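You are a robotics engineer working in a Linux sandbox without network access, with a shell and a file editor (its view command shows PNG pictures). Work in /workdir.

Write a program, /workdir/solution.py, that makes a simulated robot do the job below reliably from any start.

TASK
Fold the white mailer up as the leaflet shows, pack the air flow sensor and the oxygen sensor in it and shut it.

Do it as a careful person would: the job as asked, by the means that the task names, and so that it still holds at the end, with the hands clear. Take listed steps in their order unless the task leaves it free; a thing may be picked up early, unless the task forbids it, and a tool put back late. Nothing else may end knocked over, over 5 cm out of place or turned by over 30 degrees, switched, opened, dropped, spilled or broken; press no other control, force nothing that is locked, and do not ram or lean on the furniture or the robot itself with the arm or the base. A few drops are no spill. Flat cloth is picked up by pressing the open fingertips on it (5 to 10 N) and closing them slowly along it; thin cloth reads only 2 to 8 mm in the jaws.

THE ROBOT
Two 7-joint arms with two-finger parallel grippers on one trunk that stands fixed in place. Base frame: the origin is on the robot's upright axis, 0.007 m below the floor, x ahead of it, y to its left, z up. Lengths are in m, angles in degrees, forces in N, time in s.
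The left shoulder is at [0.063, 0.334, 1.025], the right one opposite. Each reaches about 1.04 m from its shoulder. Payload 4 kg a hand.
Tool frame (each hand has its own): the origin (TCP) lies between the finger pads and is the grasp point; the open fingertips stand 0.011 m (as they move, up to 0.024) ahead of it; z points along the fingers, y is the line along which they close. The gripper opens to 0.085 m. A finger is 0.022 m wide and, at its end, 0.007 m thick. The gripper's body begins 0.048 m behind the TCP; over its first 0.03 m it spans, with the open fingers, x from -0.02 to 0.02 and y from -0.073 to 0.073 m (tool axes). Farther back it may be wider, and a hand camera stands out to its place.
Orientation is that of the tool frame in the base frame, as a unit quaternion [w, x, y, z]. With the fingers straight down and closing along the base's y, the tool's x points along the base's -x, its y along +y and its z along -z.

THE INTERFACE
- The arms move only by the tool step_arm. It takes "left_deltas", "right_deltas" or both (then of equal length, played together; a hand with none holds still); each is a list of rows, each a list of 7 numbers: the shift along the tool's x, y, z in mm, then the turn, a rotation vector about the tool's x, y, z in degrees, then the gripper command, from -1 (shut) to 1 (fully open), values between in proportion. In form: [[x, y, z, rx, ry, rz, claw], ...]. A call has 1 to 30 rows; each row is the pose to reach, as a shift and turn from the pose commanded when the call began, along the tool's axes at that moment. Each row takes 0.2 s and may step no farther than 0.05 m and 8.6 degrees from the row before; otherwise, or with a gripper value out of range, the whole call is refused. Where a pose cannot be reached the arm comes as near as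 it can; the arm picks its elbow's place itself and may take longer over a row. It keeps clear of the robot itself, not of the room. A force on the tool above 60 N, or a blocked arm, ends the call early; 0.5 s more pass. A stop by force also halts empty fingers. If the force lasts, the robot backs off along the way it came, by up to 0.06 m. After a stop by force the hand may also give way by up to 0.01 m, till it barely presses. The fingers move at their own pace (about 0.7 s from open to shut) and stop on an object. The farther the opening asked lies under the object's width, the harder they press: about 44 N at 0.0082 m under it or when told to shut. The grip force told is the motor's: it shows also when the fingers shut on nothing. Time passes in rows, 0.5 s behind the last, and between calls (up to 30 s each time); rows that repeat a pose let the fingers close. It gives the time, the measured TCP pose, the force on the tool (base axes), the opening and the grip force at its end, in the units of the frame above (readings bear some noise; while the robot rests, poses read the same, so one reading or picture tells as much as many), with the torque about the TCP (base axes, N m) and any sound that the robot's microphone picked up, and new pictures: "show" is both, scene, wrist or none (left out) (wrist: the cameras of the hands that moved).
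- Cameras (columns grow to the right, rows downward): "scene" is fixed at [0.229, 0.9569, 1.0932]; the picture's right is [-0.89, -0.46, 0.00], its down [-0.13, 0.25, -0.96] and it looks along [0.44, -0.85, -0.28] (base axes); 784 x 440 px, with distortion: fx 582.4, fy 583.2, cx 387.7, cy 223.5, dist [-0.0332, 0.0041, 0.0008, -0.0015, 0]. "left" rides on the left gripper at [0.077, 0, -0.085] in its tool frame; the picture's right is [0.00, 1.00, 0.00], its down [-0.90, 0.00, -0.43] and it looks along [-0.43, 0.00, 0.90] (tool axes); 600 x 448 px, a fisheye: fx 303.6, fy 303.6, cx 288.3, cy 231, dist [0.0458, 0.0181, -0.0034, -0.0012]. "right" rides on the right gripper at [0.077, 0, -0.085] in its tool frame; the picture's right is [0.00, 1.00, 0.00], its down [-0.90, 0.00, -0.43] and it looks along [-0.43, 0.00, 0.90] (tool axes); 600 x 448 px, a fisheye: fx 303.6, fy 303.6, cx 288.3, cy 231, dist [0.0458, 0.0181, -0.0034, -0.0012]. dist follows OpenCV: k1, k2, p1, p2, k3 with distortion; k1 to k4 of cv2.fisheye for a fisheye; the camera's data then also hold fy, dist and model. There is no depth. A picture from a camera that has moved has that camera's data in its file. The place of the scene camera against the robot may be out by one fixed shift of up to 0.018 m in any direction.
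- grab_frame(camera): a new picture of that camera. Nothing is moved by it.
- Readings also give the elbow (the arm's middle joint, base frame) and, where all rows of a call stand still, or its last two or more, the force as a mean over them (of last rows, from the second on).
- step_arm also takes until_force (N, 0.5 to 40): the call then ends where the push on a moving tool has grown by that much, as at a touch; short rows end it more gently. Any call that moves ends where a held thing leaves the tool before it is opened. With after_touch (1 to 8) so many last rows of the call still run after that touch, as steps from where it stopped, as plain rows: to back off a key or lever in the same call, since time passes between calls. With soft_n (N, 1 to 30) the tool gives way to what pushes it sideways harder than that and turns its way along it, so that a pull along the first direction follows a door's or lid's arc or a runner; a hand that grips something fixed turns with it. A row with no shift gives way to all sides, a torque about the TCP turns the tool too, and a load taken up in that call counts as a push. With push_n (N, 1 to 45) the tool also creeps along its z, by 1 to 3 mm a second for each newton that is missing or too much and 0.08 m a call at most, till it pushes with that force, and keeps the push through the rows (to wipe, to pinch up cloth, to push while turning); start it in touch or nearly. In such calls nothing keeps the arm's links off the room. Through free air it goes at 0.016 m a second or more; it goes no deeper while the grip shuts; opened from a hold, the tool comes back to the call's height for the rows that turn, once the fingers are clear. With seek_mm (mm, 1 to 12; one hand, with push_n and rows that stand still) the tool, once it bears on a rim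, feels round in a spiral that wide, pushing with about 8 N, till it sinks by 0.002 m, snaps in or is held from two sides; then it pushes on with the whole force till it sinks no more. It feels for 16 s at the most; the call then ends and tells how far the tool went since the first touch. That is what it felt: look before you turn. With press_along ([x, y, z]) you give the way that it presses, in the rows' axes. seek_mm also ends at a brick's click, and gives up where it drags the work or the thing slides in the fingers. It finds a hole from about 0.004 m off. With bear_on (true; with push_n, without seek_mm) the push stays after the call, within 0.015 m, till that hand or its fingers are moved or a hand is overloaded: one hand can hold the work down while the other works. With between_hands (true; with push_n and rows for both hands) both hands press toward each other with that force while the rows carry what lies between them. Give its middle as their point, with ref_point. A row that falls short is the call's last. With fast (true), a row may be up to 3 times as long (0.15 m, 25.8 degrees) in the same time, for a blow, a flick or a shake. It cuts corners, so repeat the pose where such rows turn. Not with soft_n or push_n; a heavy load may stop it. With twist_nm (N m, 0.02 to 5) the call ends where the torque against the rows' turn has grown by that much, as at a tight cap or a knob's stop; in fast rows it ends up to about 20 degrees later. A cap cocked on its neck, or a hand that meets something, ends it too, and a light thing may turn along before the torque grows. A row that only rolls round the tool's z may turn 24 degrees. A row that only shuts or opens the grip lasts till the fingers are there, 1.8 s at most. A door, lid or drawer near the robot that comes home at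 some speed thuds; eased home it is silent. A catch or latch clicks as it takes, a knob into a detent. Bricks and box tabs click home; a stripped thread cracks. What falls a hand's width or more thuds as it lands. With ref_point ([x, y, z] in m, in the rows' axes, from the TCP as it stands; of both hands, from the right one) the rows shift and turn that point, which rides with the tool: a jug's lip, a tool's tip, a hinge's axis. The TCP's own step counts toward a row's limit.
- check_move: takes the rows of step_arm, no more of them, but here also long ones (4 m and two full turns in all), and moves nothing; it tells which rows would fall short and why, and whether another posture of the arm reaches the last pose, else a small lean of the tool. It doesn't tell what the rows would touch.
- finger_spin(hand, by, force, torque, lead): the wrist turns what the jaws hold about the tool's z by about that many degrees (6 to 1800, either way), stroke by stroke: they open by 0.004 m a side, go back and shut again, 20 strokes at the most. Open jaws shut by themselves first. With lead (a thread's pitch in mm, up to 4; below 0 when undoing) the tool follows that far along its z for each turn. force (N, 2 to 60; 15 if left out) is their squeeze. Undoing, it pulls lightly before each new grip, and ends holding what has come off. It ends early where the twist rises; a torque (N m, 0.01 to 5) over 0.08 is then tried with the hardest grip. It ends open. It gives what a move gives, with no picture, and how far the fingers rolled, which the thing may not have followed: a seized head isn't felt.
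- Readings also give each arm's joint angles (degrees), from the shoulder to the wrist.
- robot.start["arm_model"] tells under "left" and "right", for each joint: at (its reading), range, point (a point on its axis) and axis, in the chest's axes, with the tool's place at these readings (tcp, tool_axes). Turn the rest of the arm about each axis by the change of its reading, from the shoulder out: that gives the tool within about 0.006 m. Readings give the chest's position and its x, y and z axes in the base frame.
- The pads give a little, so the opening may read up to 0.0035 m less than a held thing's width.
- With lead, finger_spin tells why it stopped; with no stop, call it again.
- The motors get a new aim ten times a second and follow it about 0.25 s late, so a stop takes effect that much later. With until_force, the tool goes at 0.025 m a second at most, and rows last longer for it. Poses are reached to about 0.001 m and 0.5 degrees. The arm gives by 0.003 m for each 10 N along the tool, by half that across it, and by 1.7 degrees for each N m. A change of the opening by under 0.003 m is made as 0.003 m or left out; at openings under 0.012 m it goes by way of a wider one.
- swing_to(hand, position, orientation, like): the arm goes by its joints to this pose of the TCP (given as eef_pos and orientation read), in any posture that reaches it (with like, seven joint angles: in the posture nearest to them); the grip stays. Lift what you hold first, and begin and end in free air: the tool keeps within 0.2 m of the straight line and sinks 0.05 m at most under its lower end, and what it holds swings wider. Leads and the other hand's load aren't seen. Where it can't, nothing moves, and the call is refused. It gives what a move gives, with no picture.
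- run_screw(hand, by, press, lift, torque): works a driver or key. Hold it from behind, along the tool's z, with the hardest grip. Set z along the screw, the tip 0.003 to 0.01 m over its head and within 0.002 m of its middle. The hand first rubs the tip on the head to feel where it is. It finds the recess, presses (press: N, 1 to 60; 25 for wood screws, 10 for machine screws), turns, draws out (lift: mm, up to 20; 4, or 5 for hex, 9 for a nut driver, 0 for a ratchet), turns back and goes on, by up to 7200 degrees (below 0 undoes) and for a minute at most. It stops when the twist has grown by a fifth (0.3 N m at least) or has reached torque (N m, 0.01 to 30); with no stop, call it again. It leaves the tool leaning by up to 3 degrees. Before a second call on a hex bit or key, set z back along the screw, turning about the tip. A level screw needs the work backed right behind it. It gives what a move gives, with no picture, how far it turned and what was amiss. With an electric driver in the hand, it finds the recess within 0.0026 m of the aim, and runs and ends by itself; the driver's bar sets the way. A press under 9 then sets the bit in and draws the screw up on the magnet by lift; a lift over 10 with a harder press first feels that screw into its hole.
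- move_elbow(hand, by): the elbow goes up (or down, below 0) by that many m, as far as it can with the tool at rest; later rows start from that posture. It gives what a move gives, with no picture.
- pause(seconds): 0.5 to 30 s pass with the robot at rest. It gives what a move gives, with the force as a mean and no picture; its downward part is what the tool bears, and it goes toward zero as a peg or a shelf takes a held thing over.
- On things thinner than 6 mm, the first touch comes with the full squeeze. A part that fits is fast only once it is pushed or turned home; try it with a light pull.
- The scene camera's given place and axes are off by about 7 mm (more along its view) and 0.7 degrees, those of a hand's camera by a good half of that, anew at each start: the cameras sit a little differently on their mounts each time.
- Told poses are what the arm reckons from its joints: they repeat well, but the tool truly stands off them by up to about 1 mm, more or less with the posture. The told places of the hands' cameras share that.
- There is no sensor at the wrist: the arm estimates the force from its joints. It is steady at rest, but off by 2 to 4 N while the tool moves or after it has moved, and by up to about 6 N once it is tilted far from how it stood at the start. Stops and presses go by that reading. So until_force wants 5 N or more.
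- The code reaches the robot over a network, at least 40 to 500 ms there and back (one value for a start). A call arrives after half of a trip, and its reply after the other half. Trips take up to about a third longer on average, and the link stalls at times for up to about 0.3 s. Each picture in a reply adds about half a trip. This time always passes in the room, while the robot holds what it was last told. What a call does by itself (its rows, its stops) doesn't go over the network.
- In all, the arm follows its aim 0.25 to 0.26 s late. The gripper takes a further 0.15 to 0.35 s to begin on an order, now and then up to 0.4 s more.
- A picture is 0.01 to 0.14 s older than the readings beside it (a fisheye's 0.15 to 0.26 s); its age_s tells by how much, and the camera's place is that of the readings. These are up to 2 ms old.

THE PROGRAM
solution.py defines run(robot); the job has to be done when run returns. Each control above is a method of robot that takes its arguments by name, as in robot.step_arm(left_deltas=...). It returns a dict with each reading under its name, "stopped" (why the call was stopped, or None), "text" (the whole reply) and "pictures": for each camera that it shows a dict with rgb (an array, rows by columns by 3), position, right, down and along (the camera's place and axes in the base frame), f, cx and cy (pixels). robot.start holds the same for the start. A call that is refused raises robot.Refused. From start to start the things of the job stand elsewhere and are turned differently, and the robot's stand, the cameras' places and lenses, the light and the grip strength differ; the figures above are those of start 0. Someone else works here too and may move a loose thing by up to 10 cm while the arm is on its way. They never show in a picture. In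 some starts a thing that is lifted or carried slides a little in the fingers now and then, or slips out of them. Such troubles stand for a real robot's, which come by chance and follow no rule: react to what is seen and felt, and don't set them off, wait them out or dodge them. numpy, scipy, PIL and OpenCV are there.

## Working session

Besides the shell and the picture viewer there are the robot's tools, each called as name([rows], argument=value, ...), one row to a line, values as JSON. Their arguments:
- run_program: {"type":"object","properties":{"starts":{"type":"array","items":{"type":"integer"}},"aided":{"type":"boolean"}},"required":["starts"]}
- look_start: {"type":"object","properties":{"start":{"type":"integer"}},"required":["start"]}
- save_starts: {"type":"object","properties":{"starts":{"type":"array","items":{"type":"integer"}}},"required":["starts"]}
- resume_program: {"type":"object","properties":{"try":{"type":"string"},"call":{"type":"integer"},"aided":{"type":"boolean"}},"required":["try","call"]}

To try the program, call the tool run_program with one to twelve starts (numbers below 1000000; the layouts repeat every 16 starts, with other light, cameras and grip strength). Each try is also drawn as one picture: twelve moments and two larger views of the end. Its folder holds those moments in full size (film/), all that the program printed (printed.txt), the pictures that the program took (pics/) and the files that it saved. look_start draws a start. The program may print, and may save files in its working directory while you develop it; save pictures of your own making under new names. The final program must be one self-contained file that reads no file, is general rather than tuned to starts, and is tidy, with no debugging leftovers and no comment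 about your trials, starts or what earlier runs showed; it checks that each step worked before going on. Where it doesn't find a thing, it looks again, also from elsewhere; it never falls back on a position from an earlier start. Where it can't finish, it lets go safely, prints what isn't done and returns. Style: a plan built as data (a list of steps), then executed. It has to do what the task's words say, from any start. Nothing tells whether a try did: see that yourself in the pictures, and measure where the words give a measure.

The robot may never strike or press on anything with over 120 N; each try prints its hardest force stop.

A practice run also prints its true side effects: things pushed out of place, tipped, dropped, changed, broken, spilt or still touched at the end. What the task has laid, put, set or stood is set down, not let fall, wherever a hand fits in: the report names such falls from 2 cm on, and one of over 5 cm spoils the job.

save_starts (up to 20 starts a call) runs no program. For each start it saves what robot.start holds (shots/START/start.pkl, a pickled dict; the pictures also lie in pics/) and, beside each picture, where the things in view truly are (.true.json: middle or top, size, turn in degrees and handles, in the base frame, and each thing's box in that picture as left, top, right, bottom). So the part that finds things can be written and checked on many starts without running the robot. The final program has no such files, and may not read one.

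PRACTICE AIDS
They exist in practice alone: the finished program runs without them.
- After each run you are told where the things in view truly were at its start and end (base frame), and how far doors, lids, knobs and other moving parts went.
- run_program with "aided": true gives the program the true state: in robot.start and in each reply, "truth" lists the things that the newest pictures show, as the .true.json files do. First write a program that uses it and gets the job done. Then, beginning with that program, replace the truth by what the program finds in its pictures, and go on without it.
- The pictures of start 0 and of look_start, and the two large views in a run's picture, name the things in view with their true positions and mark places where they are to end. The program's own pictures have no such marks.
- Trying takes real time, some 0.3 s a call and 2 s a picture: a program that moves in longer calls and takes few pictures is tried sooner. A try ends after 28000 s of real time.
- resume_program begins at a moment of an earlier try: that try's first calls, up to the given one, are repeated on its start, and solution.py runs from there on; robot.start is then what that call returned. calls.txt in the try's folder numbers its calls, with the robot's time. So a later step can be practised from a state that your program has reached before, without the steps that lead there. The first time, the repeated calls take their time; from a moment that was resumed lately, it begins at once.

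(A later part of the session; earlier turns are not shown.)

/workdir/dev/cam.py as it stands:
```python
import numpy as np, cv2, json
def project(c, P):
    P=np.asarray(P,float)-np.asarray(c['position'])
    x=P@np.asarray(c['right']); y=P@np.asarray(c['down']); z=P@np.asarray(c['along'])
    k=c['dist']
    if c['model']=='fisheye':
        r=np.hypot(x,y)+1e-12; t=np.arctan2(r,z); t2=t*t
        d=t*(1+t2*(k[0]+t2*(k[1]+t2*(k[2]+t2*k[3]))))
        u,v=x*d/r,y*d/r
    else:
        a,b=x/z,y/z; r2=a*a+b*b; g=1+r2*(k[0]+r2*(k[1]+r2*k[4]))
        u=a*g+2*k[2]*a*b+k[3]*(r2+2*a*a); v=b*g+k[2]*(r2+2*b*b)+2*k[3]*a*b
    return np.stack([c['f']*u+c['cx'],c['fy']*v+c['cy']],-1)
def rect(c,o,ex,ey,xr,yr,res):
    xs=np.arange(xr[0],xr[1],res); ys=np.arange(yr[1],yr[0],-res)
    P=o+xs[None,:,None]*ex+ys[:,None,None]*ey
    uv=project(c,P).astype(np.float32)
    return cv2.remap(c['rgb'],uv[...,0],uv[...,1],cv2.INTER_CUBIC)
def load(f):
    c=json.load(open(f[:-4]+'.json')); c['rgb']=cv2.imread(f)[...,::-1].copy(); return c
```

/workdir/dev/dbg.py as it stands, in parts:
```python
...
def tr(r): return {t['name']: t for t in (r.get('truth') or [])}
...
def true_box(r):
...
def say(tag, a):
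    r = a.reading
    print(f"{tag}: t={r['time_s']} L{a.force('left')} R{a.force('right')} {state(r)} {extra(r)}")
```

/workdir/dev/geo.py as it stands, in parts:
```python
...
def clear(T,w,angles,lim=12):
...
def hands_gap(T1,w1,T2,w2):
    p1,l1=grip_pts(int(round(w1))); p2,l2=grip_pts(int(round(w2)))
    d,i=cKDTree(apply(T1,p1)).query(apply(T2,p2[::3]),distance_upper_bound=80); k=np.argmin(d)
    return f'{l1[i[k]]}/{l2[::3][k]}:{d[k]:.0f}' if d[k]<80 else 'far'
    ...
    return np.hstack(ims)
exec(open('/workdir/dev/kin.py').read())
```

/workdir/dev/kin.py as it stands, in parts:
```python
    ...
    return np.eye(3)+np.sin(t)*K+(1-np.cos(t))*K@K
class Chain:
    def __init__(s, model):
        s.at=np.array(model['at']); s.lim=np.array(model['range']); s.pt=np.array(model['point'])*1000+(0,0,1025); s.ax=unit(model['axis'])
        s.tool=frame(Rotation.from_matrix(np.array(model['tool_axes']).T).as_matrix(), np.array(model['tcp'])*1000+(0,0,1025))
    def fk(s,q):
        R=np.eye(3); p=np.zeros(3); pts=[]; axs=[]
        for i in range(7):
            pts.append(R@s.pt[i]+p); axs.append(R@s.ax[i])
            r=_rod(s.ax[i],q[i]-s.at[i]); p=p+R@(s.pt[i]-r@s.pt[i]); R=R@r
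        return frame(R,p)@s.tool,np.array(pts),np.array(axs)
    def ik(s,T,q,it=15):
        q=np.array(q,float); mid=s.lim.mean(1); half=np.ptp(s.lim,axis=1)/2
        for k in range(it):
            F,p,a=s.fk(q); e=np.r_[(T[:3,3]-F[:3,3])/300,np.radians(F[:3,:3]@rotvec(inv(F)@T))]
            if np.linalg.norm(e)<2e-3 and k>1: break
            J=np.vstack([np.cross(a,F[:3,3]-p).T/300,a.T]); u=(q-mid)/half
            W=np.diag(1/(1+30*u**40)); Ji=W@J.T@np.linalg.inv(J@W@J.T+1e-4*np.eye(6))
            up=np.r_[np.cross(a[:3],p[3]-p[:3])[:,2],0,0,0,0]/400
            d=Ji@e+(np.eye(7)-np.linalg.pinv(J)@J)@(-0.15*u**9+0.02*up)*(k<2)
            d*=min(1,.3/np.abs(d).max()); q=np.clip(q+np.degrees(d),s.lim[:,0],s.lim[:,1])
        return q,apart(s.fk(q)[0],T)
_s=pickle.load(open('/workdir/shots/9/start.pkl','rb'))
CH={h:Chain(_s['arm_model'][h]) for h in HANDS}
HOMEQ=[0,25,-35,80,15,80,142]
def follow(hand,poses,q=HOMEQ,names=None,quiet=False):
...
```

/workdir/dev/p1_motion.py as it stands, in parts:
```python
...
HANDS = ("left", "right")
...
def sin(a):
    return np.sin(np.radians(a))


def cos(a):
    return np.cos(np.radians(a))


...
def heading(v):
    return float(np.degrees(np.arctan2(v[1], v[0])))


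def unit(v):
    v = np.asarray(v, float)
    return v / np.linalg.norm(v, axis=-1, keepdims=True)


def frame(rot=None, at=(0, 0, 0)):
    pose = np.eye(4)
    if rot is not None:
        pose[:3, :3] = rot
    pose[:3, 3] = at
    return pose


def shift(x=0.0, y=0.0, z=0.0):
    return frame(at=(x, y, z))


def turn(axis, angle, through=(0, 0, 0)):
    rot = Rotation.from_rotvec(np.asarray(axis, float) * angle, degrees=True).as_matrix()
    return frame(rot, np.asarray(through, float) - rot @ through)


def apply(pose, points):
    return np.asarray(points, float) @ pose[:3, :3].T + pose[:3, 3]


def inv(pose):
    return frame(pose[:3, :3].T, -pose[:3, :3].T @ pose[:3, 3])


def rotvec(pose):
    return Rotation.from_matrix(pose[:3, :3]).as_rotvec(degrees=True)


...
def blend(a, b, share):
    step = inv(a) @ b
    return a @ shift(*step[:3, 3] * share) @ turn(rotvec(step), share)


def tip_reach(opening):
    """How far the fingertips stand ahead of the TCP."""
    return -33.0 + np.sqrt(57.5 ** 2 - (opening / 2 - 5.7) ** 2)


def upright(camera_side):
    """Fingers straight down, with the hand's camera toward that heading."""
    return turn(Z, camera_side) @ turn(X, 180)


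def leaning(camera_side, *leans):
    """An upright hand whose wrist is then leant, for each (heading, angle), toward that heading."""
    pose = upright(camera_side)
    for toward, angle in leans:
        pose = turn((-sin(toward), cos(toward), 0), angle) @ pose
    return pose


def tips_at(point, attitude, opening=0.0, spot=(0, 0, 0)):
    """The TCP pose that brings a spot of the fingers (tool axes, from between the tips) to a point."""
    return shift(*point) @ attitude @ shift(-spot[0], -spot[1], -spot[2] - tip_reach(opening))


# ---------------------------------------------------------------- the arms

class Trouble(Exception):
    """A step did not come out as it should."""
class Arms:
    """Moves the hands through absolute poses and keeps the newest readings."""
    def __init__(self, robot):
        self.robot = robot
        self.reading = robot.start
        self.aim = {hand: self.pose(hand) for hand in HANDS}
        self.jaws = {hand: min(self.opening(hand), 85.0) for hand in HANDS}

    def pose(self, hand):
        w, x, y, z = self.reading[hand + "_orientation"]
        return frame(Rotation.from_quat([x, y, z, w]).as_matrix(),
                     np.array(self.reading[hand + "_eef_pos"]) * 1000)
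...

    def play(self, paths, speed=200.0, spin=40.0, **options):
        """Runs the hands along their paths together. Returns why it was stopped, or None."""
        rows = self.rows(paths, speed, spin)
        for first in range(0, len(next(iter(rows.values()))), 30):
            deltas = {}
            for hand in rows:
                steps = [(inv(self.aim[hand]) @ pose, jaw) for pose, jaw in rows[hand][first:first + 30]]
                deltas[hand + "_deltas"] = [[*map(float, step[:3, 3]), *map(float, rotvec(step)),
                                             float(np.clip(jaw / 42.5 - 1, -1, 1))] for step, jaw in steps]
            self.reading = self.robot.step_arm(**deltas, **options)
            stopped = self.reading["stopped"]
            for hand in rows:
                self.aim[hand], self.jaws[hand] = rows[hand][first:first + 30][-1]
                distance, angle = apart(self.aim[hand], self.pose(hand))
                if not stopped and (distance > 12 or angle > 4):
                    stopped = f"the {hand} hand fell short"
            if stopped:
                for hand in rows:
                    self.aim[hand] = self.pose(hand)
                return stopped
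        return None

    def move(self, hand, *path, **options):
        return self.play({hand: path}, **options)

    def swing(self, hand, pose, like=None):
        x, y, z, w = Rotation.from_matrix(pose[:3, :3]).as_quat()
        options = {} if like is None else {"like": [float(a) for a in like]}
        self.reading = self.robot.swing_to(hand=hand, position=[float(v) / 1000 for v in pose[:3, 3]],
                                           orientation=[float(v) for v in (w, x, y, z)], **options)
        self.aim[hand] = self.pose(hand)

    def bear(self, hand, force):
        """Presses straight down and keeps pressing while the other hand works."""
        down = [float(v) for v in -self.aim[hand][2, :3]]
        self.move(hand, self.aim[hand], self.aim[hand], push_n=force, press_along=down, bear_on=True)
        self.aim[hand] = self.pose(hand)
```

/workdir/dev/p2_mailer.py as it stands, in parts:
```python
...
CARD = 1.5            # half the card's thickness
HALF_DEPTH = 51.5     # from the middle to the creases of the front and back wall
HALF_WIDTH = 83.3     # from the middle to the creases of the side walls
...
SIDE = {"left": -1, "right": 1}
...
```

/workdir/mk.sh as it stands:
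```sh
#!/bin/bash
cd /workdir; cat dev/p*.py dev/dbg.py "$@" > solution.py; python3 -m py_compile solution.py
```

View /workdir/tmp/m.png

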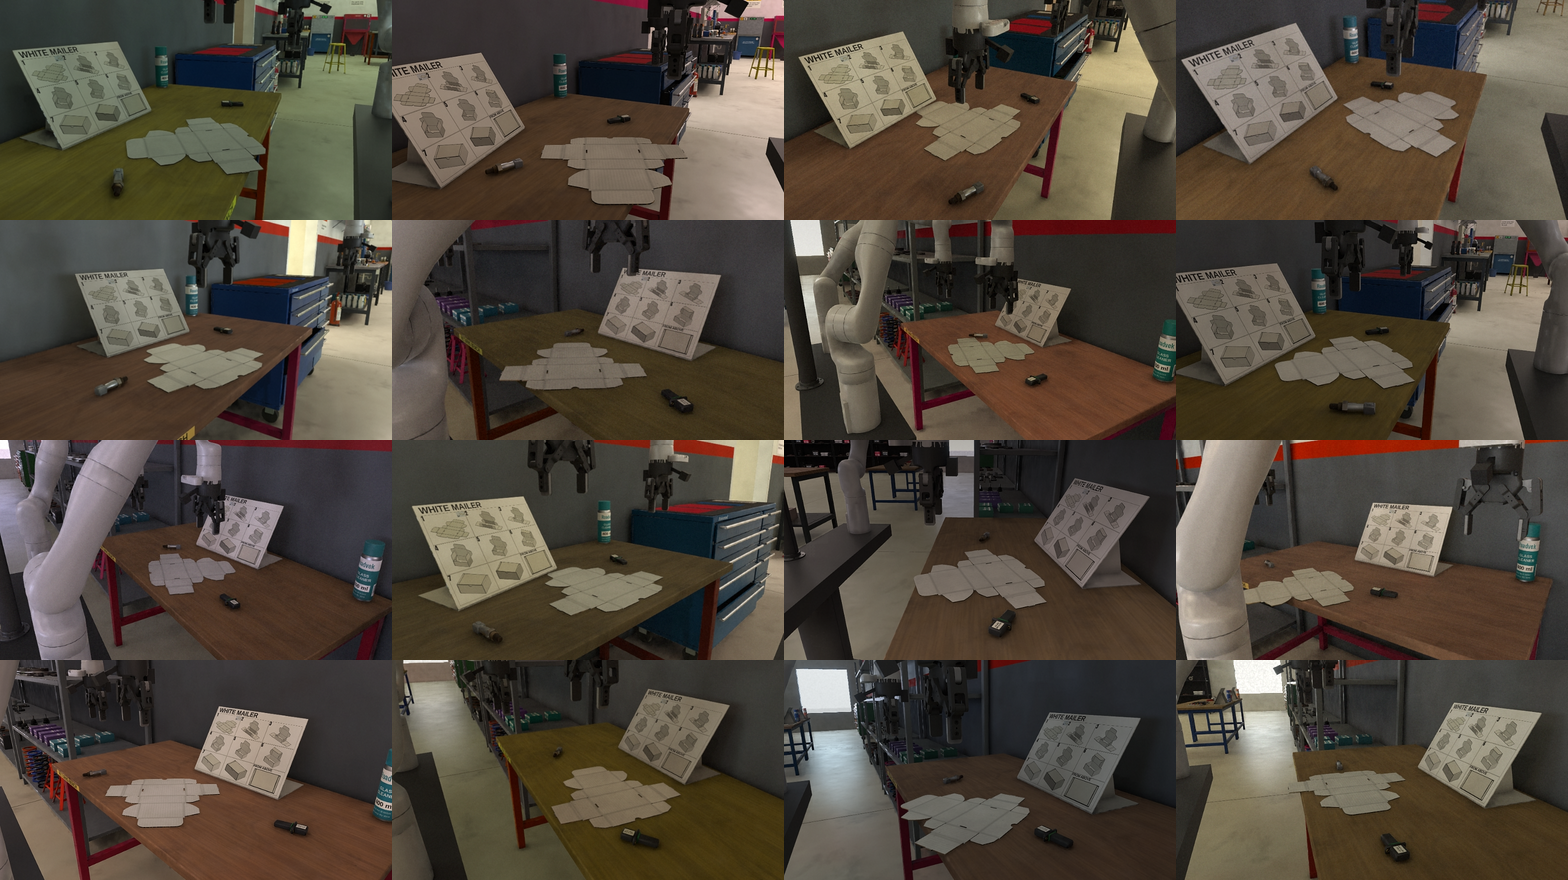

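View /workdir/tmp/leaf.png

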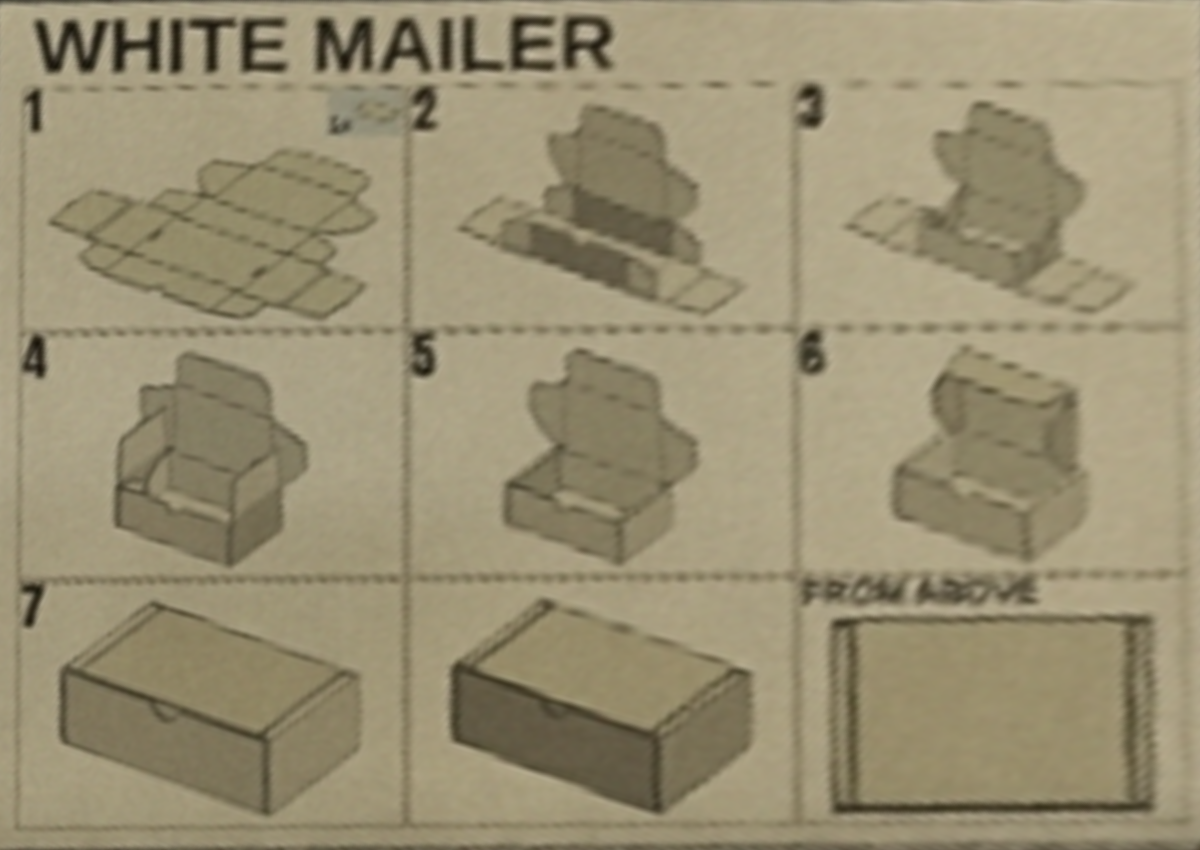

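```bash
cd /workdir && cat > tmp/a.py <<'E'
exec(open('dev/geo.py').read())
for i in range(16):
    s=pickle.load(open(f'shots/{i}/start.pkl','rb'))
    th={}
    for c in ('scene','left','right'):
        for t in json.load(open(f'shots/{i}/pics/000_{c}.true.json'))['things']: th[t['name']]=t
    f=lambda n:(th[n]['centre'],th[n]['yaw'],th[n]['tilt']) if n in th else None
    print(i,f('white mailer'),'O',f('oxygen sensor'),'A',f('air flow sensor'))
    print('   L',s['left_eef_pos'],s['left_joint angles'],'R',s['right_eef_pos'],s['right_joint angles'], np.round(s['pictures']['scene']['position'],2).tolist())
print(s.keys()); print([n for n in th])
E
python3 tmp/a.py
```

```text
0 ([0.538, 0.216, 0.749], -48.0, 0) O ([0.621, 0.55, 0.758], -50.0, 0) A ([0.629, -0.16, 0.756], 28.0, 2)
   L [0.4506, 0.4186, 1.0902] [33.3, 17.7, 63.9, 86.3, -16.0, 85.7, -149.2] R [0.3763, -0.0004, 1.0229] [45.9, 21.5, -0.2, 84.0, 0.1, 74.5, 133.8] [0.23, 0.96, 1.09]
1 ([0.625, -0.139, 0.751], 21.0, 0) O ([0.851, 0.069, 0.76], -122.0, 0) A ([0.682, -0.414, 0.759], -133.0, 2)
   L [0.4502, 0.0945, 1.0342] [10.0, 24.2, -31.9, 81.9, 12.8, 77.5, 137.5] R [0.5371, -0.3229, 0.9974] [-30.9, 35.5, -55.4, 81.8, 29.3, 77.8, 154.5] [0.42, 0.62, 1.11]
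2 ([0.618, -0.078, 0.744], -102.0, 0) O ([0.491, 0.224, 0.754], -114.0, 0) A ([0.535, -0.387, 0.752], 153.0, 2)
   L [0.5257, 0.1379, 0.9818] [0.4, 34.5, -38.2, 78.4, 21.3, 74.3, 140.6] R [0.4406, -0.318, 1.0502] [-50.8, 36.2, -89.7, 92.5, 36.2, 87.7, 139.6] [0.23, 0.67, 1.25]
3 ([0.634, -0.245, 0.746], 151.0, 0) O ([0.716, 0.068, 0.755], -27.0, 0) A ([0.749, -0.493, 0.753], 176.0, 2)
   L [0.5392, 0.0651, 1.0646] [19.6, 35.1, -19.6, 55.9, 11.2, 90.5, 144.2] R [0.4206, -0.4272, 1.0832] [45.0, 21.3, 85.1, 91.9, -21.2, 86.5, -138.8] [0.44, 0.52, 1.24]
4 ([0.642, 0.197, 0.744], -96.0, 0) O ([0.742, 0.478, 0.754], 96.0, 0) A ([0.855, -0.153, 0.752], 172.0, 2)
   L [0.5214, 0.3484, 1.0154] [-42.5, 53.8, -93.8, 82.5, 54.3, 97.6, 136.4] R [0.4749, -0.5584, 0.9981] [-6.6, 26.7, 34.6, 84.8, -15.4, 73.3, -137.2] [0.14, 0.84, 1.08]
5 ([0.534, -0.099, 0.751], -41.0, 0) O ([0.795, 0.18, 0.76], 176.0, 0) A ([0.585, -0.397, 0.759], -116.0, 2)
   L [0.4555, 0.5919, 1.0321] [-15.7, 24.4, 27.8, 80.1, -11.3, 78.2, -136.2] R [0.4491, -0.3061, 1.0602] [-47.5, 33.7, -85.4, 89.5, 33.6, 87.7, 141.5] [0.0, -0.69, 1.12]
6 ([0.588, -0.051, 0.747], -108.0, 0) O ([0.715, 0.13, 0.756], -38.0, 0) A ([0.634, -0.397, 0.754], -173.0, 2)
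   L [0.529, 0.1234, 0.9872] [3.5, 34.7, -35.6, 75.9, 19.9, 75.5, 140.8] R [0.5167, -0.3281, 1.011] [40.6, 32.5, 67.0, 87.2, -30.1, 80.3, -151.7] [-0.04, -1.09, 1.24]
7 ([0.6, -0.201, 0.75], -45.0, 0) O ([0.522, 0.092, 0.759], -165.0, 0) A ([0.639, -0.451, 0.757], -138.0, 2)
   L [0.5375, 0.0784, 1.0035] [16.4, 35.3, -21.4, 67.5, 12.4, 79.4, 143.5] R [0.5488, -0.5149, 0.9827] [3.7, 35.9, 44.2, 76.3, -24.8, 77.3, -139.7] [0.32, 0.59, 1.11]
8 ([0.555, 0.162, 0.736], -109.0, 0) O ([0.673, 0.428, 0.746], -34.0, 0) A ([0.602, -0.17, 0.744], -92.0, 2)
   L [0.492, 0.4094, 0.9803] [24.5, 26.6, 52.1, 94.1, -22.1, 70.1, -147.7] R [0.5271, -0.1332, 1.0111] [1.9, 33.3, -37.1, 74.1, 19.7, 78.9, 141.8] [0.04, -0.87, 1.28]
9 ([0.604, -0.086, 0.744], -96.0, 0) O ([0.649, 0.308, 0.754], 1.0, 0) A ([0.765, -0.347, 0.752], -22.0, 2)
   L [0.5026, 0.2059, 1.0573] [-13.3, 27.3, -47.1, 77.7, 19.8, 83.2, 147.3] R [0.5627, -0.2758, 0.9796] [-24.8, 42.1, -59.6, 77.8, 36.0, 79.9, 145.9] [0.11, 0.59, 1.08]
10 ([0.7, -0.111, 0.749], 112.0, 0) O ([0.653, 0.222, 0.758], 70.0, 0) A ([0.7, -0.383, 0.757], -119.0, 2)
   L [0.4363, 0.1446, 1.0839] [0.7, 18.2, -35.7, 81.3, 10.5, 83.9, 143.9] R [0.5414, -0.3164, 0.9869] [-33.9, 41.8, -66.7, 82.1, 38.3, 80.8, 146.8] [0.65, -0.9, 1.14]
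11 ([0.566, 0.042, 0.743], 68.0, 0) O ([0.591, 0.412, 0.752], -102.0, 0) A ([0.637, -0.221, 0.75], 104.0, 2)
   L [0.49, 0.2367, 1.0453] [-25.5, 29.9, -61.8, 83.0, 26.5, 82.5, 143.5] R [0.4379, -0.6166, 1.031] [-22.2, 24.1, 23.4, 80.1, -9.6, 77.8, -134.2] [-0.09, -0.77, 1.13]
12 ([0.633, 0.043, 0.744], 144.0, 0) O ([0.49, 0.348, 0.753], -9.0, 0) A ([0.767, -0.412, 0.751], -71.0, 2)
   L [0.4879, 0.2403, 1.0053] [-28.6, 34.5, -67.3, 88.7, 32.3, 78.3, 138.2] R [0.4384, -0.1388, 1.0561] [-0.4, 20.1, -38.6, 84.7, 12.6, 79.5, 141.2] [0.1, -0.8, 1.2]
13 ([0.622, -0.294, 0.733], -9.0, 0) O ([0.637, 0.16, 0.743], 47.0, 0) A ([0.546, -0.469, 0.741], 123.0, 2)
   L [0.3762, 0.0022, 0.9907] [48.3, 22.6, 3.5, 88.5, -1.4, 69.0, 135.4] R [0.4362, -0.3991, 1.0749] [40.7, 15.8, 67.4, 91.8, -14.7, 82.1, -152.1] [0.16, -0.83, 1.18]
14 ([0.642, -0.181, 0.734], 31.0, 0) O ([0.703, 0.193, 0.744], -160.0, 0) A ([0.74, -0.378, 0.742], 105.0, 2)
   L [0.4573, 0.045, 0.966] [24.8, 29.4, -17.0, 83.9, 8.9, 68.0, 137.0] R [0.4766, -0.4077, 1.002] [32.7, 27.0, 65.0, 94.6, -25.3, 74.6, -143.3] [0.34, -0.83, 1.05]
15 ([0.633, 0.034, 0.734], 174.0, 0) O ([0.662, 0.229, 0.744], -103.0, 0) A ([0.579, -0.407, 0.742], -94.0, 2)
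   L [0.5212, 0.1536, 1.0143] [-2.4, 32.1, -40.1, 76.4, 20.5, 78.7, 142.6] R [0.4804, -0.2549, 1.0709] [-32.1, 30.9, -71.1, 81.5, 29.1, 87.8, 142.6] [0.31, -0.87, 1.09]
dict_keys(['stopped', 'text', 'time_s', 'left_eef_pos', 'left_orientation', 'left_contact_force', 'left_ft_torque', 'left_opening', 'left_grasp_force', 'left_joint angles', 'left_elbow', 'right_eef_pos', 'right_orientation', 'right_contact_force', 'right_ft_torque', 'right_opening', 'right_grasp_force', 'right_joint angles', 'right_elbow', 'chest position', 'chest axes', 'pictures', 'arm_model'])
['white mailer', 'air flow sensor', 'white mailer inside', 'oxygen sensor', 'white mailer right front ear', 'white mailer right outer wall', 'white mailer right wall top', 'white mailer right inner wall', 'white mailer front wall', 'white mailer right back ear', 'white mailer back wall', 'white mailer left front ear', 'white mailer tuck flap', 'white mailer right lid wing', 'white mailer left outer wall', 'white mailer lid']
```

```bash
cd /workdir && python3 - <<'E'
import re
s=open('dev/p1_motion.py').read()
s=s.replace('''    return -33.0 + np.sqrt(57.5''','''    return -32.4 + np.sqrt(57.5''')
s=s.replace('''# ---------------------------------------------------------------- the arms
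''','''def mirrored(pose):
    """The left hand's pose that matches a right hand's pose across the plane x = 0."""
    return np.diag([-1.0, 1, 1, 1]) @ pose @ np.diag([1.0, -1, 1, 1])


def sweep(a, b, extra_roll=0.0):
    """Poses on the straight line from a to b that tilt the shortest way and roll as they go."""
    step = inv(a) @ b
    axis = np.cross(Z, step[:3, 2])
    tilt = axis / max(np.linalg.norm(axis), 1e-9) * np.degrees(np.arccos(np.clip(step[2, 2], -1, 1)))
    roll = heading((turn(tilt, -1) @ step)[:, 0]) + extra_roll
    count = int(max(np.linalg.norm(step[:3, 3]) / 45, np.hypot(roll, np.linalg.norm(tilt)) / 8.2)) + 1
    return [a @ shift(*step[:3, 3] * s) @ turn(tilt, s) @ turn(Z, roll * s) for s in np.arange(1, count + 1) / count]


# ---------------------------------------------------------------- the arms

class Chain:
    """One arm's kinematics, to tell beforehand whether it can follow a path."""

    def __init__(self, model, chest):
        self.zero = np.array(model["at"], float)
        self.limits = np.array(model["range"], float)
        self.points = apply(chest, np.array(model["point"]) * 1000)
        self.axes = unit(model["axis"]) @ chest[:3, :3].T
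        self.tool = chest @ frame(Rotation.from_matrix(np.array(model["tool_axes"]).T).as_matrix(),
                                  np.array(model["tcp"]) * 1000)

    def forward(self, joints):
        pose, points, axes = np.eye(4), [], []
        turns = Rotation.from_rotvec(self.axes * (joints - self.zero)[:, None], degrees=True).as_matrix()
        for point, axis, rot in zip(self.points, self.axes, turns):
            points.append(apply(pose, point))
            axes.append(pose[:3, :3] @ axis)
            pose = pose @ frame(rot, point - rot @ point)
        return pose @ self.tool, np.array(points), np.array(axes)

    def solve(self, goal, joints):
        """Joint angles near the given ones that reach the goal, or None."""
        middle, half = self.limits.mean(1), np.ptp(self.limits, axis=1) / 2
        for _ in range(15):
            pose, points, axes = self.forward(joints)
            error = np.r_[(goal[:3, 3] - pose[:3, 3]) / 300, np.radians(pose[:3, :3] @ rotvec(inv(pose) @ goal))]
            if np.linalg.norm(error) < 3e-3:
                return joints
            jacobian = np.vstack([np.cross(axes, pose[:3, 3] - points).T / 300, axes.T])
            eased = jacobian / (1 + 30 * ((joints - middle) / half) ** 40)
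            step = eased.T @ np.linalg.solve(jacobian @ eased.T + 1e-4 * np.eye(6), error)
            joints = np.clip(joints + np.degrees(step) * min(1, 0.3 / np.abs(step).max()), *self.limits.T)
        return None

    def margin(self, path, joints):
        """The least room that any joint has left along the path; below 0 where it can't be followed."""
        least = np.inf
        for pose in path:
            joints = self.solve(pose, joints)
            if joints is None:
                return -1.0
            least = min(least, np.abs(joints[:, None] - self.limits).min())
        return least

''')
s=s.replace('''        self.jaws = {hand: min(self.opening(hand), 85.0) for hand in HANDS}
''','''        self.jaws = {hand: min(self.opening(hand), 85.0) for hand in HANDS}
        chest = frame(Rotation.from_matrix(np.array(robot.start["chest axes"]).T).as_matrix(),
                      np.array(robot.start["chest position"]) * 1000)
        self.chain = {hand: Chain(robot.start["arm_model"][hand], chest) for hand in HANDS}
''')
s=s.replace("speed=200.0, spin=40.0","speed=240.0, spin=42.0")
s=s.replace('''    def swing(self''','''    def route(self, hand, stations):
        """Rows through free air, rolling whichever way round the wrist allows."""
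        rows, joints = [(self.aim[hand], self.jaws[hand])], self.joints(hand)
        for station in stations:
            start, jaw = rows[-1]
            goal, opening = station if isinstance(station, tuple) else (station, jaw)
            ways = [sweep(start, goal, extra) for extra in (0, 360, -360)]
            done = [pose for pose, _ in rows]
            way = next((w for w in ways if self.chain[hand].margin(done + w, joints) > 0), ways[0])
            rows += zip(way, np.linspace(jaw, opening, len(way) + 1)[1:])
        return rows[1:]

    def travel(self, paths, **options):
        """Takes one hand or both through free air."""
        routes = {hand: self.route(hand, stations) for hand, stations in paths.items()}
        count = max(map(len, routes.values()))
        stopped = self.play({hand: rows + rows[-1:] * (count - len(rows)) for hand, rows in routes.items()}, **options)
        if stopped:
            raise Trouble(f"a hand was held up on its way ({stopped})")

    def swing(self''')
open('dev/p1_motion.py','w').write(s)
k=open('dev/kin.py').read().replace('class Chain','class Chain0').replace('h:Chain(','h:Chain0(')
open('dev/kin.py','w').write(k)
E
cat runs/010_start9/printed.txt | head -40; cat runs/009_start9/printed.txt | head -60; python3 -c "
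import pickle;s=pickle.load(open('/workdir/shots/9/start.pkl','rb'));print(s['arm_model']['right'])"
```

```text
push (130.7, 47.9) [-4.2  1.1 -0.5]
free (70.1, 49.1)
push (131.4, 50.3) [-4.4  1.4  1.8]
free (71.3, 51.5)
push (130.9, 52.7) [-3.2 -0.8  2.8]
free (72.2, 53.9)
push (131.0, 55.1) [-4.7  1.2  1.2]
wait (131.1, 63.8) [-5.   1.2  0.9]
free (76.2, 64.9)
push (131.5, 66.2) [-4.4  1.2  1.1]
wait (131.5, 82.8) [-4.9  1.3  0.8]
free (76.7, 84.0)
push (131.3, 85.2) [-5.   0.3  0.8]
wait (131.5, 115.8) [-5.6  0.2  1.4]
free (76.9, 116.8)
free (76.8, 132.4)
push130: t=49.6 L[-6.6  0.3  1.1] R[ 5.2 -4.6 35.2] box [0.618, -0.088, 0.744] -95.0 t0 F=131 eLF=-1 eRF=-1 
[-34.1 -35.5  34.6]
wait: t=58.2 L[-6.2  0.2  0.9] R[ 4.9 -4.3 35. ] box [0.618, -0.088, 0.744] -95.0 t0 F=131 eLF=-1 eRF=-1 
free: t=60.3 L[ 0.1 -0.6 -0.2] R[ 4.9 -4.3 35.1] box [0.618, -0.088, 0.744] -95.0 t0 F=76 eLF=-1 eRF=-1 
push150: t=62.7 L[-12.1   5.1  10.1] R[ 5.1 -4.3 34.7] box [0.618, -0.088, 0.744] -95.0 t0 F=143 eLF=-14 eRF=-14 
[-33.9 -29.1  28.3]
free: t=64.7 L[-1.  -0.6 -0.4] R[ 4.8 -4.3 35.1] box [0.618, -0.088, 0.744] -95.0 t0 F=79 eLF=-5 eRF=-5 
push165: t=67.1 L[-18.3  10.2  21.9] R[ 5.8 -4.  34.1] box [0.618, -0.088, 0.744] -95.0 t0 F=149 eLF=-33 eRF=-33 
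[-33.9 -26.3  24.1]
free: t=69.2 L[-1.3 -0.9  1.1] R[ 4.8 -4.2 35.1] box [0.618, -0.088, 0.744] -95.0 t0 F=85 eLF=-35 eRF=-35 
push180: t=71.6 L[-15.5   9.5  26. ] R[ 5.8 -4.  34.1] box [0.618, -0.088, 0.744] -95.0 t0 F=162 eLF=-79 eRF=-79 
[-34.1 -21.7  16. ]
free: t=73.6 L[-0.8 -0.6 -0.5] R[ 4.5 -4.3 35.4] box [0.618, -0.088, 0.744] -95.0 t0 F=89 eLF=-39 eRF=-39 
push195: t=76.0 L[-21.6  15.1  40.9] R[ 6.4 -3.9 33.5] box [0.618, -0.088, 0.744] -95.0 t0 F=162 eLF=-79 eRF=-79 
[-34.4 -21.9  15.2]
free: t=77.1 L[-3.3  1.5  7.6] R[-2.  -1.1  5.2] box [0.621, -0.088, 0.744] -95.0 t0 F=159 eLF=-71 eRF=-71 stops so far: 1, the hardest at 78 N | stopped in row 2 (left hand): the force on the tool passed its limit at 78 N (the readings are from after the stop); the commanded pose is now the measured one
{'at': [-24.8, 42.15, -59.64, 77.83, 36.01, 79.86, 145.93], 'range': [[-175.0, 175.0], [-126.0, 126.0], [-175.0, 175.0], [2.0, 145.0], [-175.0, 175.0], [-117.0, 117.0], [-175.0, 175.0]], 'point': [[0.06, -0.33, -0.1284], [0.0577, -0.3349, 0.0], [0.1832, -0.3999, 0.156], [0.309, -0.4545, 0.3157], [0.4765, -0.3346, 0.2828], [0.5627, -0.2759, 0.2643], [0.5627, -0.2757, 0.0968]], 'axis': [[0.0, 0.0, 1.0], [0.4195, 0.9078, 0.0], [-0.6091, 0.2815, -0.7414], [-0.3687, 0.7272, 0.579], [-0.8148, -0.5527, 0.1753], [-0.5613, 0.8276, 0.0002], [-0.0005, -0.0005, 1.0]], 'slides': [False, False, False, False, False, False, False], 'tcp': [0.5628, -0.2756, -0.0452], 'tool_axes': [[-1.0, -0.0014, -0.0005], [-0.0014, 1.0, 0.0005], [0.0005, 0.0005, -1.0]]}
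```

```bash
cd /workdir && cat > dev/p5_paths.py <<'E'


# ---------------------------------------------------------------- hand paths
# All in the mailer's frame and for the right hand; the left hand runs their mirror images.

TIP = 7.5    # a finger's thickness
PAD = 11.0   # half a finger's width


def finger(point, lean, spot, camera_side, opening=0.0):
    """The pose of a hand that is turned from upright by lean, with a spot of its fingers at a point.

    The spot is given from between the tips, as it lies while the hand is upright.
    """
    return shift(*point) @ lean @ tips_at(-np.asarray(spot, float), upright(camera_side), opening)


def on_panel(radius, angle, along=0.0):
    """A point on the outer face of a panel whose crease is the y axis and which lies flat along x."""
    return np.array([radius * cos(angle) + CARD * sin(angle), along, radius * sin(angle) - CARD * cos(angle)])


def scoop_path(length, squeeze, lift, way):
    """Gets the shut fingers under a flat panel's edge (see on_panel).

    One corner of the tip presses on the edge and lifts it while the hand rolls, so that the other
    corner stays below it and can take the panel over. The camera and the roll are toward way * y.
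    """
    edge, camera = length - squeeze, 90 * way
    first, second = (-TIP, -PAD * way, 0), (-TIP, PAD * way, 10)
    roll = turn(X, -25 * way)
    slope = np.degrees((lift + 12) / length)
    return [finger((length + 6, -PAD * way, -CARD), turn(Z, -6 * way), first, camera),
            finger((edge, -PAD * way, -CARD), turn(Z, -6 * way), first, camera),
            finger((edge, -PAD * way, lift), roll @ turn(Z, -6 * way), first, camera),
            finger((edge, 13 * way, lift), turn(Y, 8) @ roll @ turn(Z, 4 * way), second, camera),
            finger(on_panel(length - squeeze / 3, slope, 13 * way), turn(Y, 35) @ turn(X, -10 * way), second, camera)]


def raise_path(length, angles, lean, way):
    """Carries a scooped panel on through these angles, with the hand leaning outward."""
    path = []
    for angle in angles:
        depth = 11.0 if angle < 90 - lean else 0.0
        path.append(finger(on_panel(length - 11 + depth, angle, 13 * way), turn(Y, lean),
                           (-TIP, PAD * way, depth), 90 * way))
    return path


FRONT_CREASE = shift(42, -HALF_DEPTH, 0) @ turn(Z, -90)
SIDE_CREASE = shift(HALF_WIDTH, -30, 0)
FRONT_LENGTH = 59.5
SIDE_LENGTH = 121.2


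def lid_point(x, radius, angle):
    return apply(turn(X, angle, (0, HALF_DEPTH, 0)), (x, HALF_DEPTH + radius, -CARD))


def lid_poke_path():
    """Presses on the tuck flap's side edge and lifts it, so that the back crease keeps a first bend."""
    def at(x, angle):
        return finger(lid_point(x, 168, angle), turn(X, 16), (-PAD, -TIP, 0), 180)
    return [at(75, 0), at(63.5, 0)] + [at(63.5, a) for a in (8, 16, 24, 30)] + [at(63.5, 20), at(80, 14)]


def lid_pose(angle, lean, edge=68.0):
    """The shut fingers lie behind the tuck flap's side edge."""
    return finger(lid_point(edge, 178, angle), turn(Z, -15) @ turn(Y, lean), (-PAD * (angle < 90), -TIP * (angle > 10), 20), 180)
E
cat > dev/job0.py <<'E'
REST_JOINTS = [0, 20, 0, 90, 0, 70, 140]
class Job:
    def __init__(s, robot):
        s.arms = a = Arms(robot); s.robot = robot
        s.box = true_box(a.reading)
    def survey(s):
        r = s.arms.reading
        if 'white mailer' not in tr(r): r = s.robot.grab_frame(camera='scene')
        z = s.box[2, 3]; s.box = true_box(r); s.box[2, 3] = z
    def W(s, hand, p):
        if isinstance(p, tuple): return (s.W(hand, p[0]), p[1])
        return s.box @ (p if hand == 'right' else mirrored(p))
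    def local(s, hand, measured=False):
        p = inv(s.box) @ (s.arms.pose(hand) if measured else s.arms.aim[hand])
        return p if hand == 'right' else mirrored(p)
    def go(s, hand, *path): s.arms.travel({hand: [s.W(hand, p) for p in path]})
    def work(s, hand, path, **o):
        o.setdefault('speed', 80)
        st = s.arms.move(hand, *[s.W(hand, p) for p in path], **o)
        if st: print('STOP', st)
    def steps(s, tag, hand, path, **o):
        for k, p in enumerate(path): s.work(hand, [p], **o); say(f'{tag}{k}', s.arms)
    def touch(s, hand, pose):
        s.work(hand, [shift(z=5) @ pose], speed=150)
        err = (s.local(hand, True) - s.local(hand))[:3, 3]
        s.arms.move(hand, s.W(hand, shift(z=-12) @ pose), until_force=6)
        dz = (s.local(hand, True) - pose)[2, 3]
        print('touch', hand, 'err', err, 'dz %.2f' % dz)
        return dz
    def hold(s, hand, pose, opening, force=38, up=110):
        s.go(hand, (shift(z=up) @ pose, opening))
        dz = s.touch(hand, pose); s.arms.bear(hand, force); return dz
    def rise(s, hand, by=110):
        s.arms.move(hand, shift(z=by) @ s.arms.aim[hand]); s.arms.aim[hand] = s.arms.pose(hand)
    def cage(s, goal):
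        a = s.arms; B = s.box
        att = {h: leaning(180 - SIDE[h] * 45, (180 + SIDE[h] * 30, 12)) for h in HANDS}
        def spot(h, B, z): return tips_at(apply(B, (SIDE[h] * 121, 119, z)), B @ inv(frame(s.box[:3, :3])) @ shift(*-inv(frame(s.box[:3,:3]))[:3,:3].T @ B[:3,:3].T @ B[:3,3]) @ att[h])
        def spot(h, B, z): return tips_at(apply(B, (SIDE[h] * 116, 119, z)), att[h])
        a.travel({h: [(spot(h, B, 150), 0), spot(h, B, 2.0)] for h in HANDS})
        mid = shift(0, 119, 0)
        path = [blend(B @ mid, goal @ mid, t) @ inv(mid) for t in np.linspace(0, 1, 8)[1:]]
        a.play({h: [spot(h, P, 2.0) for P in path] for h in HANDS}, speed=80)
        a.travel({h: [spot(h, goal, 150), shift(-120, -SIDE[h] * 150, 0) @ spot(h, goal, 180)] for h in HANDS}, show='scene')
        s.survey(); say('caged', a)
def rest(a, t): a.reading = a.robot.pause(seconds=t)
E
cat > dev/e1.py <<'E'
def run(robot):
    j = Job(robot); a = j.arms
    j.cage(shift(min(j.box[0,3], 560) if j.box[0,3]<635 else 600, 0, j.box[2, 3]) @ turn(Z, -90))
    j.box[2, 3] += j.hold('left', tips_at((28, 15, CARD), leaning(90, (90, 10)), 85, (-11,0,0)) if 0 else finger((28, 20, CARD), turn(X, -10), (0, PAD, 0), 90, 85), 85)
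    sc = [FRONT_CREASE @ p for p in scoop_path(FRONT_LENGTH, 9, 11, 1)]
    j.go('right', (shift(z=60) @ sc[0], 0)); j.touch('right', sc[0])
    j.steps('scoop', 'right', sc[1:])
    j.work('right', [FRONT_CREASE @ p for p in raise_path(FRONT_LENGTH, range(35, 140, 13), 35, 1)]); say('fold', a)
    rest(a, 8); say('held', a)
    j.work('right', [FRONT_CREASE @ p for p in raise_path(FRONT_LENGTH, (120, 100, 80, 60), 35, 1)] + [shift(0,-15,0) @ FRONT_CREASE @ raise_path(FRONT_LENGTH, [60], 35, 1)[0]]); say('free', a)
    sc = [SIDE_CREASE @ p for p in scoop_path(SIDE_LENGTH, 4, 10, -1)]
    j.go('right', shift(150, 0, 60) @ j.local('right'), shift(z=60) @ sc[0]); j.touch('right', sc[0])
    j.steps('side', 'right', sc[1:])
    j.steps('up', 'right', [SIDE_CREASE @ p for p in raise_path(SIDE_LENGTH, (20, 30, 45, 25), 45, -1)])
    j.work('right', [shift(30, 0, 0) @ j.local('right')]); say('free', a)
E
cat > tmp/a.py <<'E'
exec(open('dev/geo.py').read())
H=mirrored(finger((28, 20, CARD), turn(X, -10), (0, PAD, 0), 90, 85))
sc=[FRONT_CREASE @ p for p in scoop_path(FRONT_LENGTH, 9, 11, 1)+raise_path(FRONT_LENGTH, range(35, 140, 26), 35, 1)]
for p,an in zip(sc,[0,0,9,9,20,35,61,87,113,139]): print(an,hands_gap(H,85,p,0),clear(p,0,{'front':an}))
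B=shift(560,0,745)@turn(Z,-90)
follow('right',[B@shift(z=100)@upright(a) for a in (180,90)]+[B@p for p in sc])
follow('left',[B@shift(z=100)@upright(0),B@H])
sc=[SIDE_CREASE @ p for p in scoop_path(SIDE_LENGTH, 4, 10, -1)+raise_path(SIDE_LENGTH, (20, 45,90), 45, -1)]
follow('right',[B@p for p in sc])
E
python3 tmp/a.py
```

```text
0 base/coupler-:64 front/pad-:6 table/pad-:-0
0 base/coupler-:50 front/pad-:-9 table/pad-:-0
9 coupler+/driver-:64 front/pad-:-8 table/pad-:3
9 coupler+/driver-:76 front/pad-:-10 table/pad+:1
20 far front/pad-:-7 table/pad+:4
35 far front/pad-:-1
61 rear/coupler-:73 front/pad-:-11
87 spring+/pad-:53 front/pad-:-11
113 spring+/pad-:31 front/pad-:-11
139 follower+/pad-:17 front/pad-:-11
right 0 [29 50 -9 68  8 63 51] margin 39 wrist [ 560    0 1155] 
right 1 [ 39  50  13  68 -11  63 -26] margin 54 wrist [ 560    0 1155] 
right 2 [  58   46   32  102  -35   42 -103] margin 43 wrist [ 434  -41 1078] 
right 3 [  57   47   32   99  -35   44 -103] margin 46 wrist [ 449  -41 1078] 
right 4 [ 24  42   4 113 -61  30 -62] margin 32 wrist [ 449 -182 1055] 
right 5 [ 14  41 -12 120 -77  13 -32] margin 25 wrist [ 408 -183 1051] 
right 6 [  78   49   42  134 -162   27   19] margin 11 wrist [ 265 -101 1024] 
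right 7 [  85   48   44  126 -157    6    9] margin 15 wrist [ 267  -44 1038] 
right 8 [  82   45   43  124 -152    3    8] margin 21 wrist [ 286  -44 1056] 
right 9 [  78   44   41  121 -148    1    7] margin 24 wrist [ 306  -44 1063] 
right 10 [  73   45   39  118 -146    1    6] margin 27 wrist [ 328  -44 1060] 
right 11 [  71   47   38  116 -144    2    5] margin 29 wrist [ 346  -44 1047] 
left 0 [29 50 -9 68  8 63 51] margin 39 wrist [ 560    0 1155] 
left 1 [ 32  62   9  59 -14  69 -21] margin 48 wrist [ 625   28 1065] 
right 0 [ -7  49 -32  98  35  44 143] margin 31 wrist [ 531 -219 1078] 
right 1 [ -6  49 -32  97  36  44 142] margin 33 wrist [ 531 -209 1078] 
right 2 [ 44  42  33 126  61 -14 101] margin 19 wrist [ 391 -209 1054] 
right 3 [ 36  42  31 128  58 -24  98] margin 17 wrist [ 390 -250 1049] 
right 4 [  2  47  15 113 103 -48  73] margin 19 wrist [ 472 -392 1024] 
right 5 [ -3  52  14 100 116 -65  62] margin 38 wrist [ 528 -432 1008] 
right 6 [  0  47  15 101 117 -66  56] margin 44 wrist [ 528 -404 1053] 
right 7 [  9  42  13 102 114 -62  47] margin 43 wrist [ 528 -326 1086] 
```

```bash
cd /workdir && ./mk.sh dev/job0.py dev/e1.py
```

```text
(no output)
```

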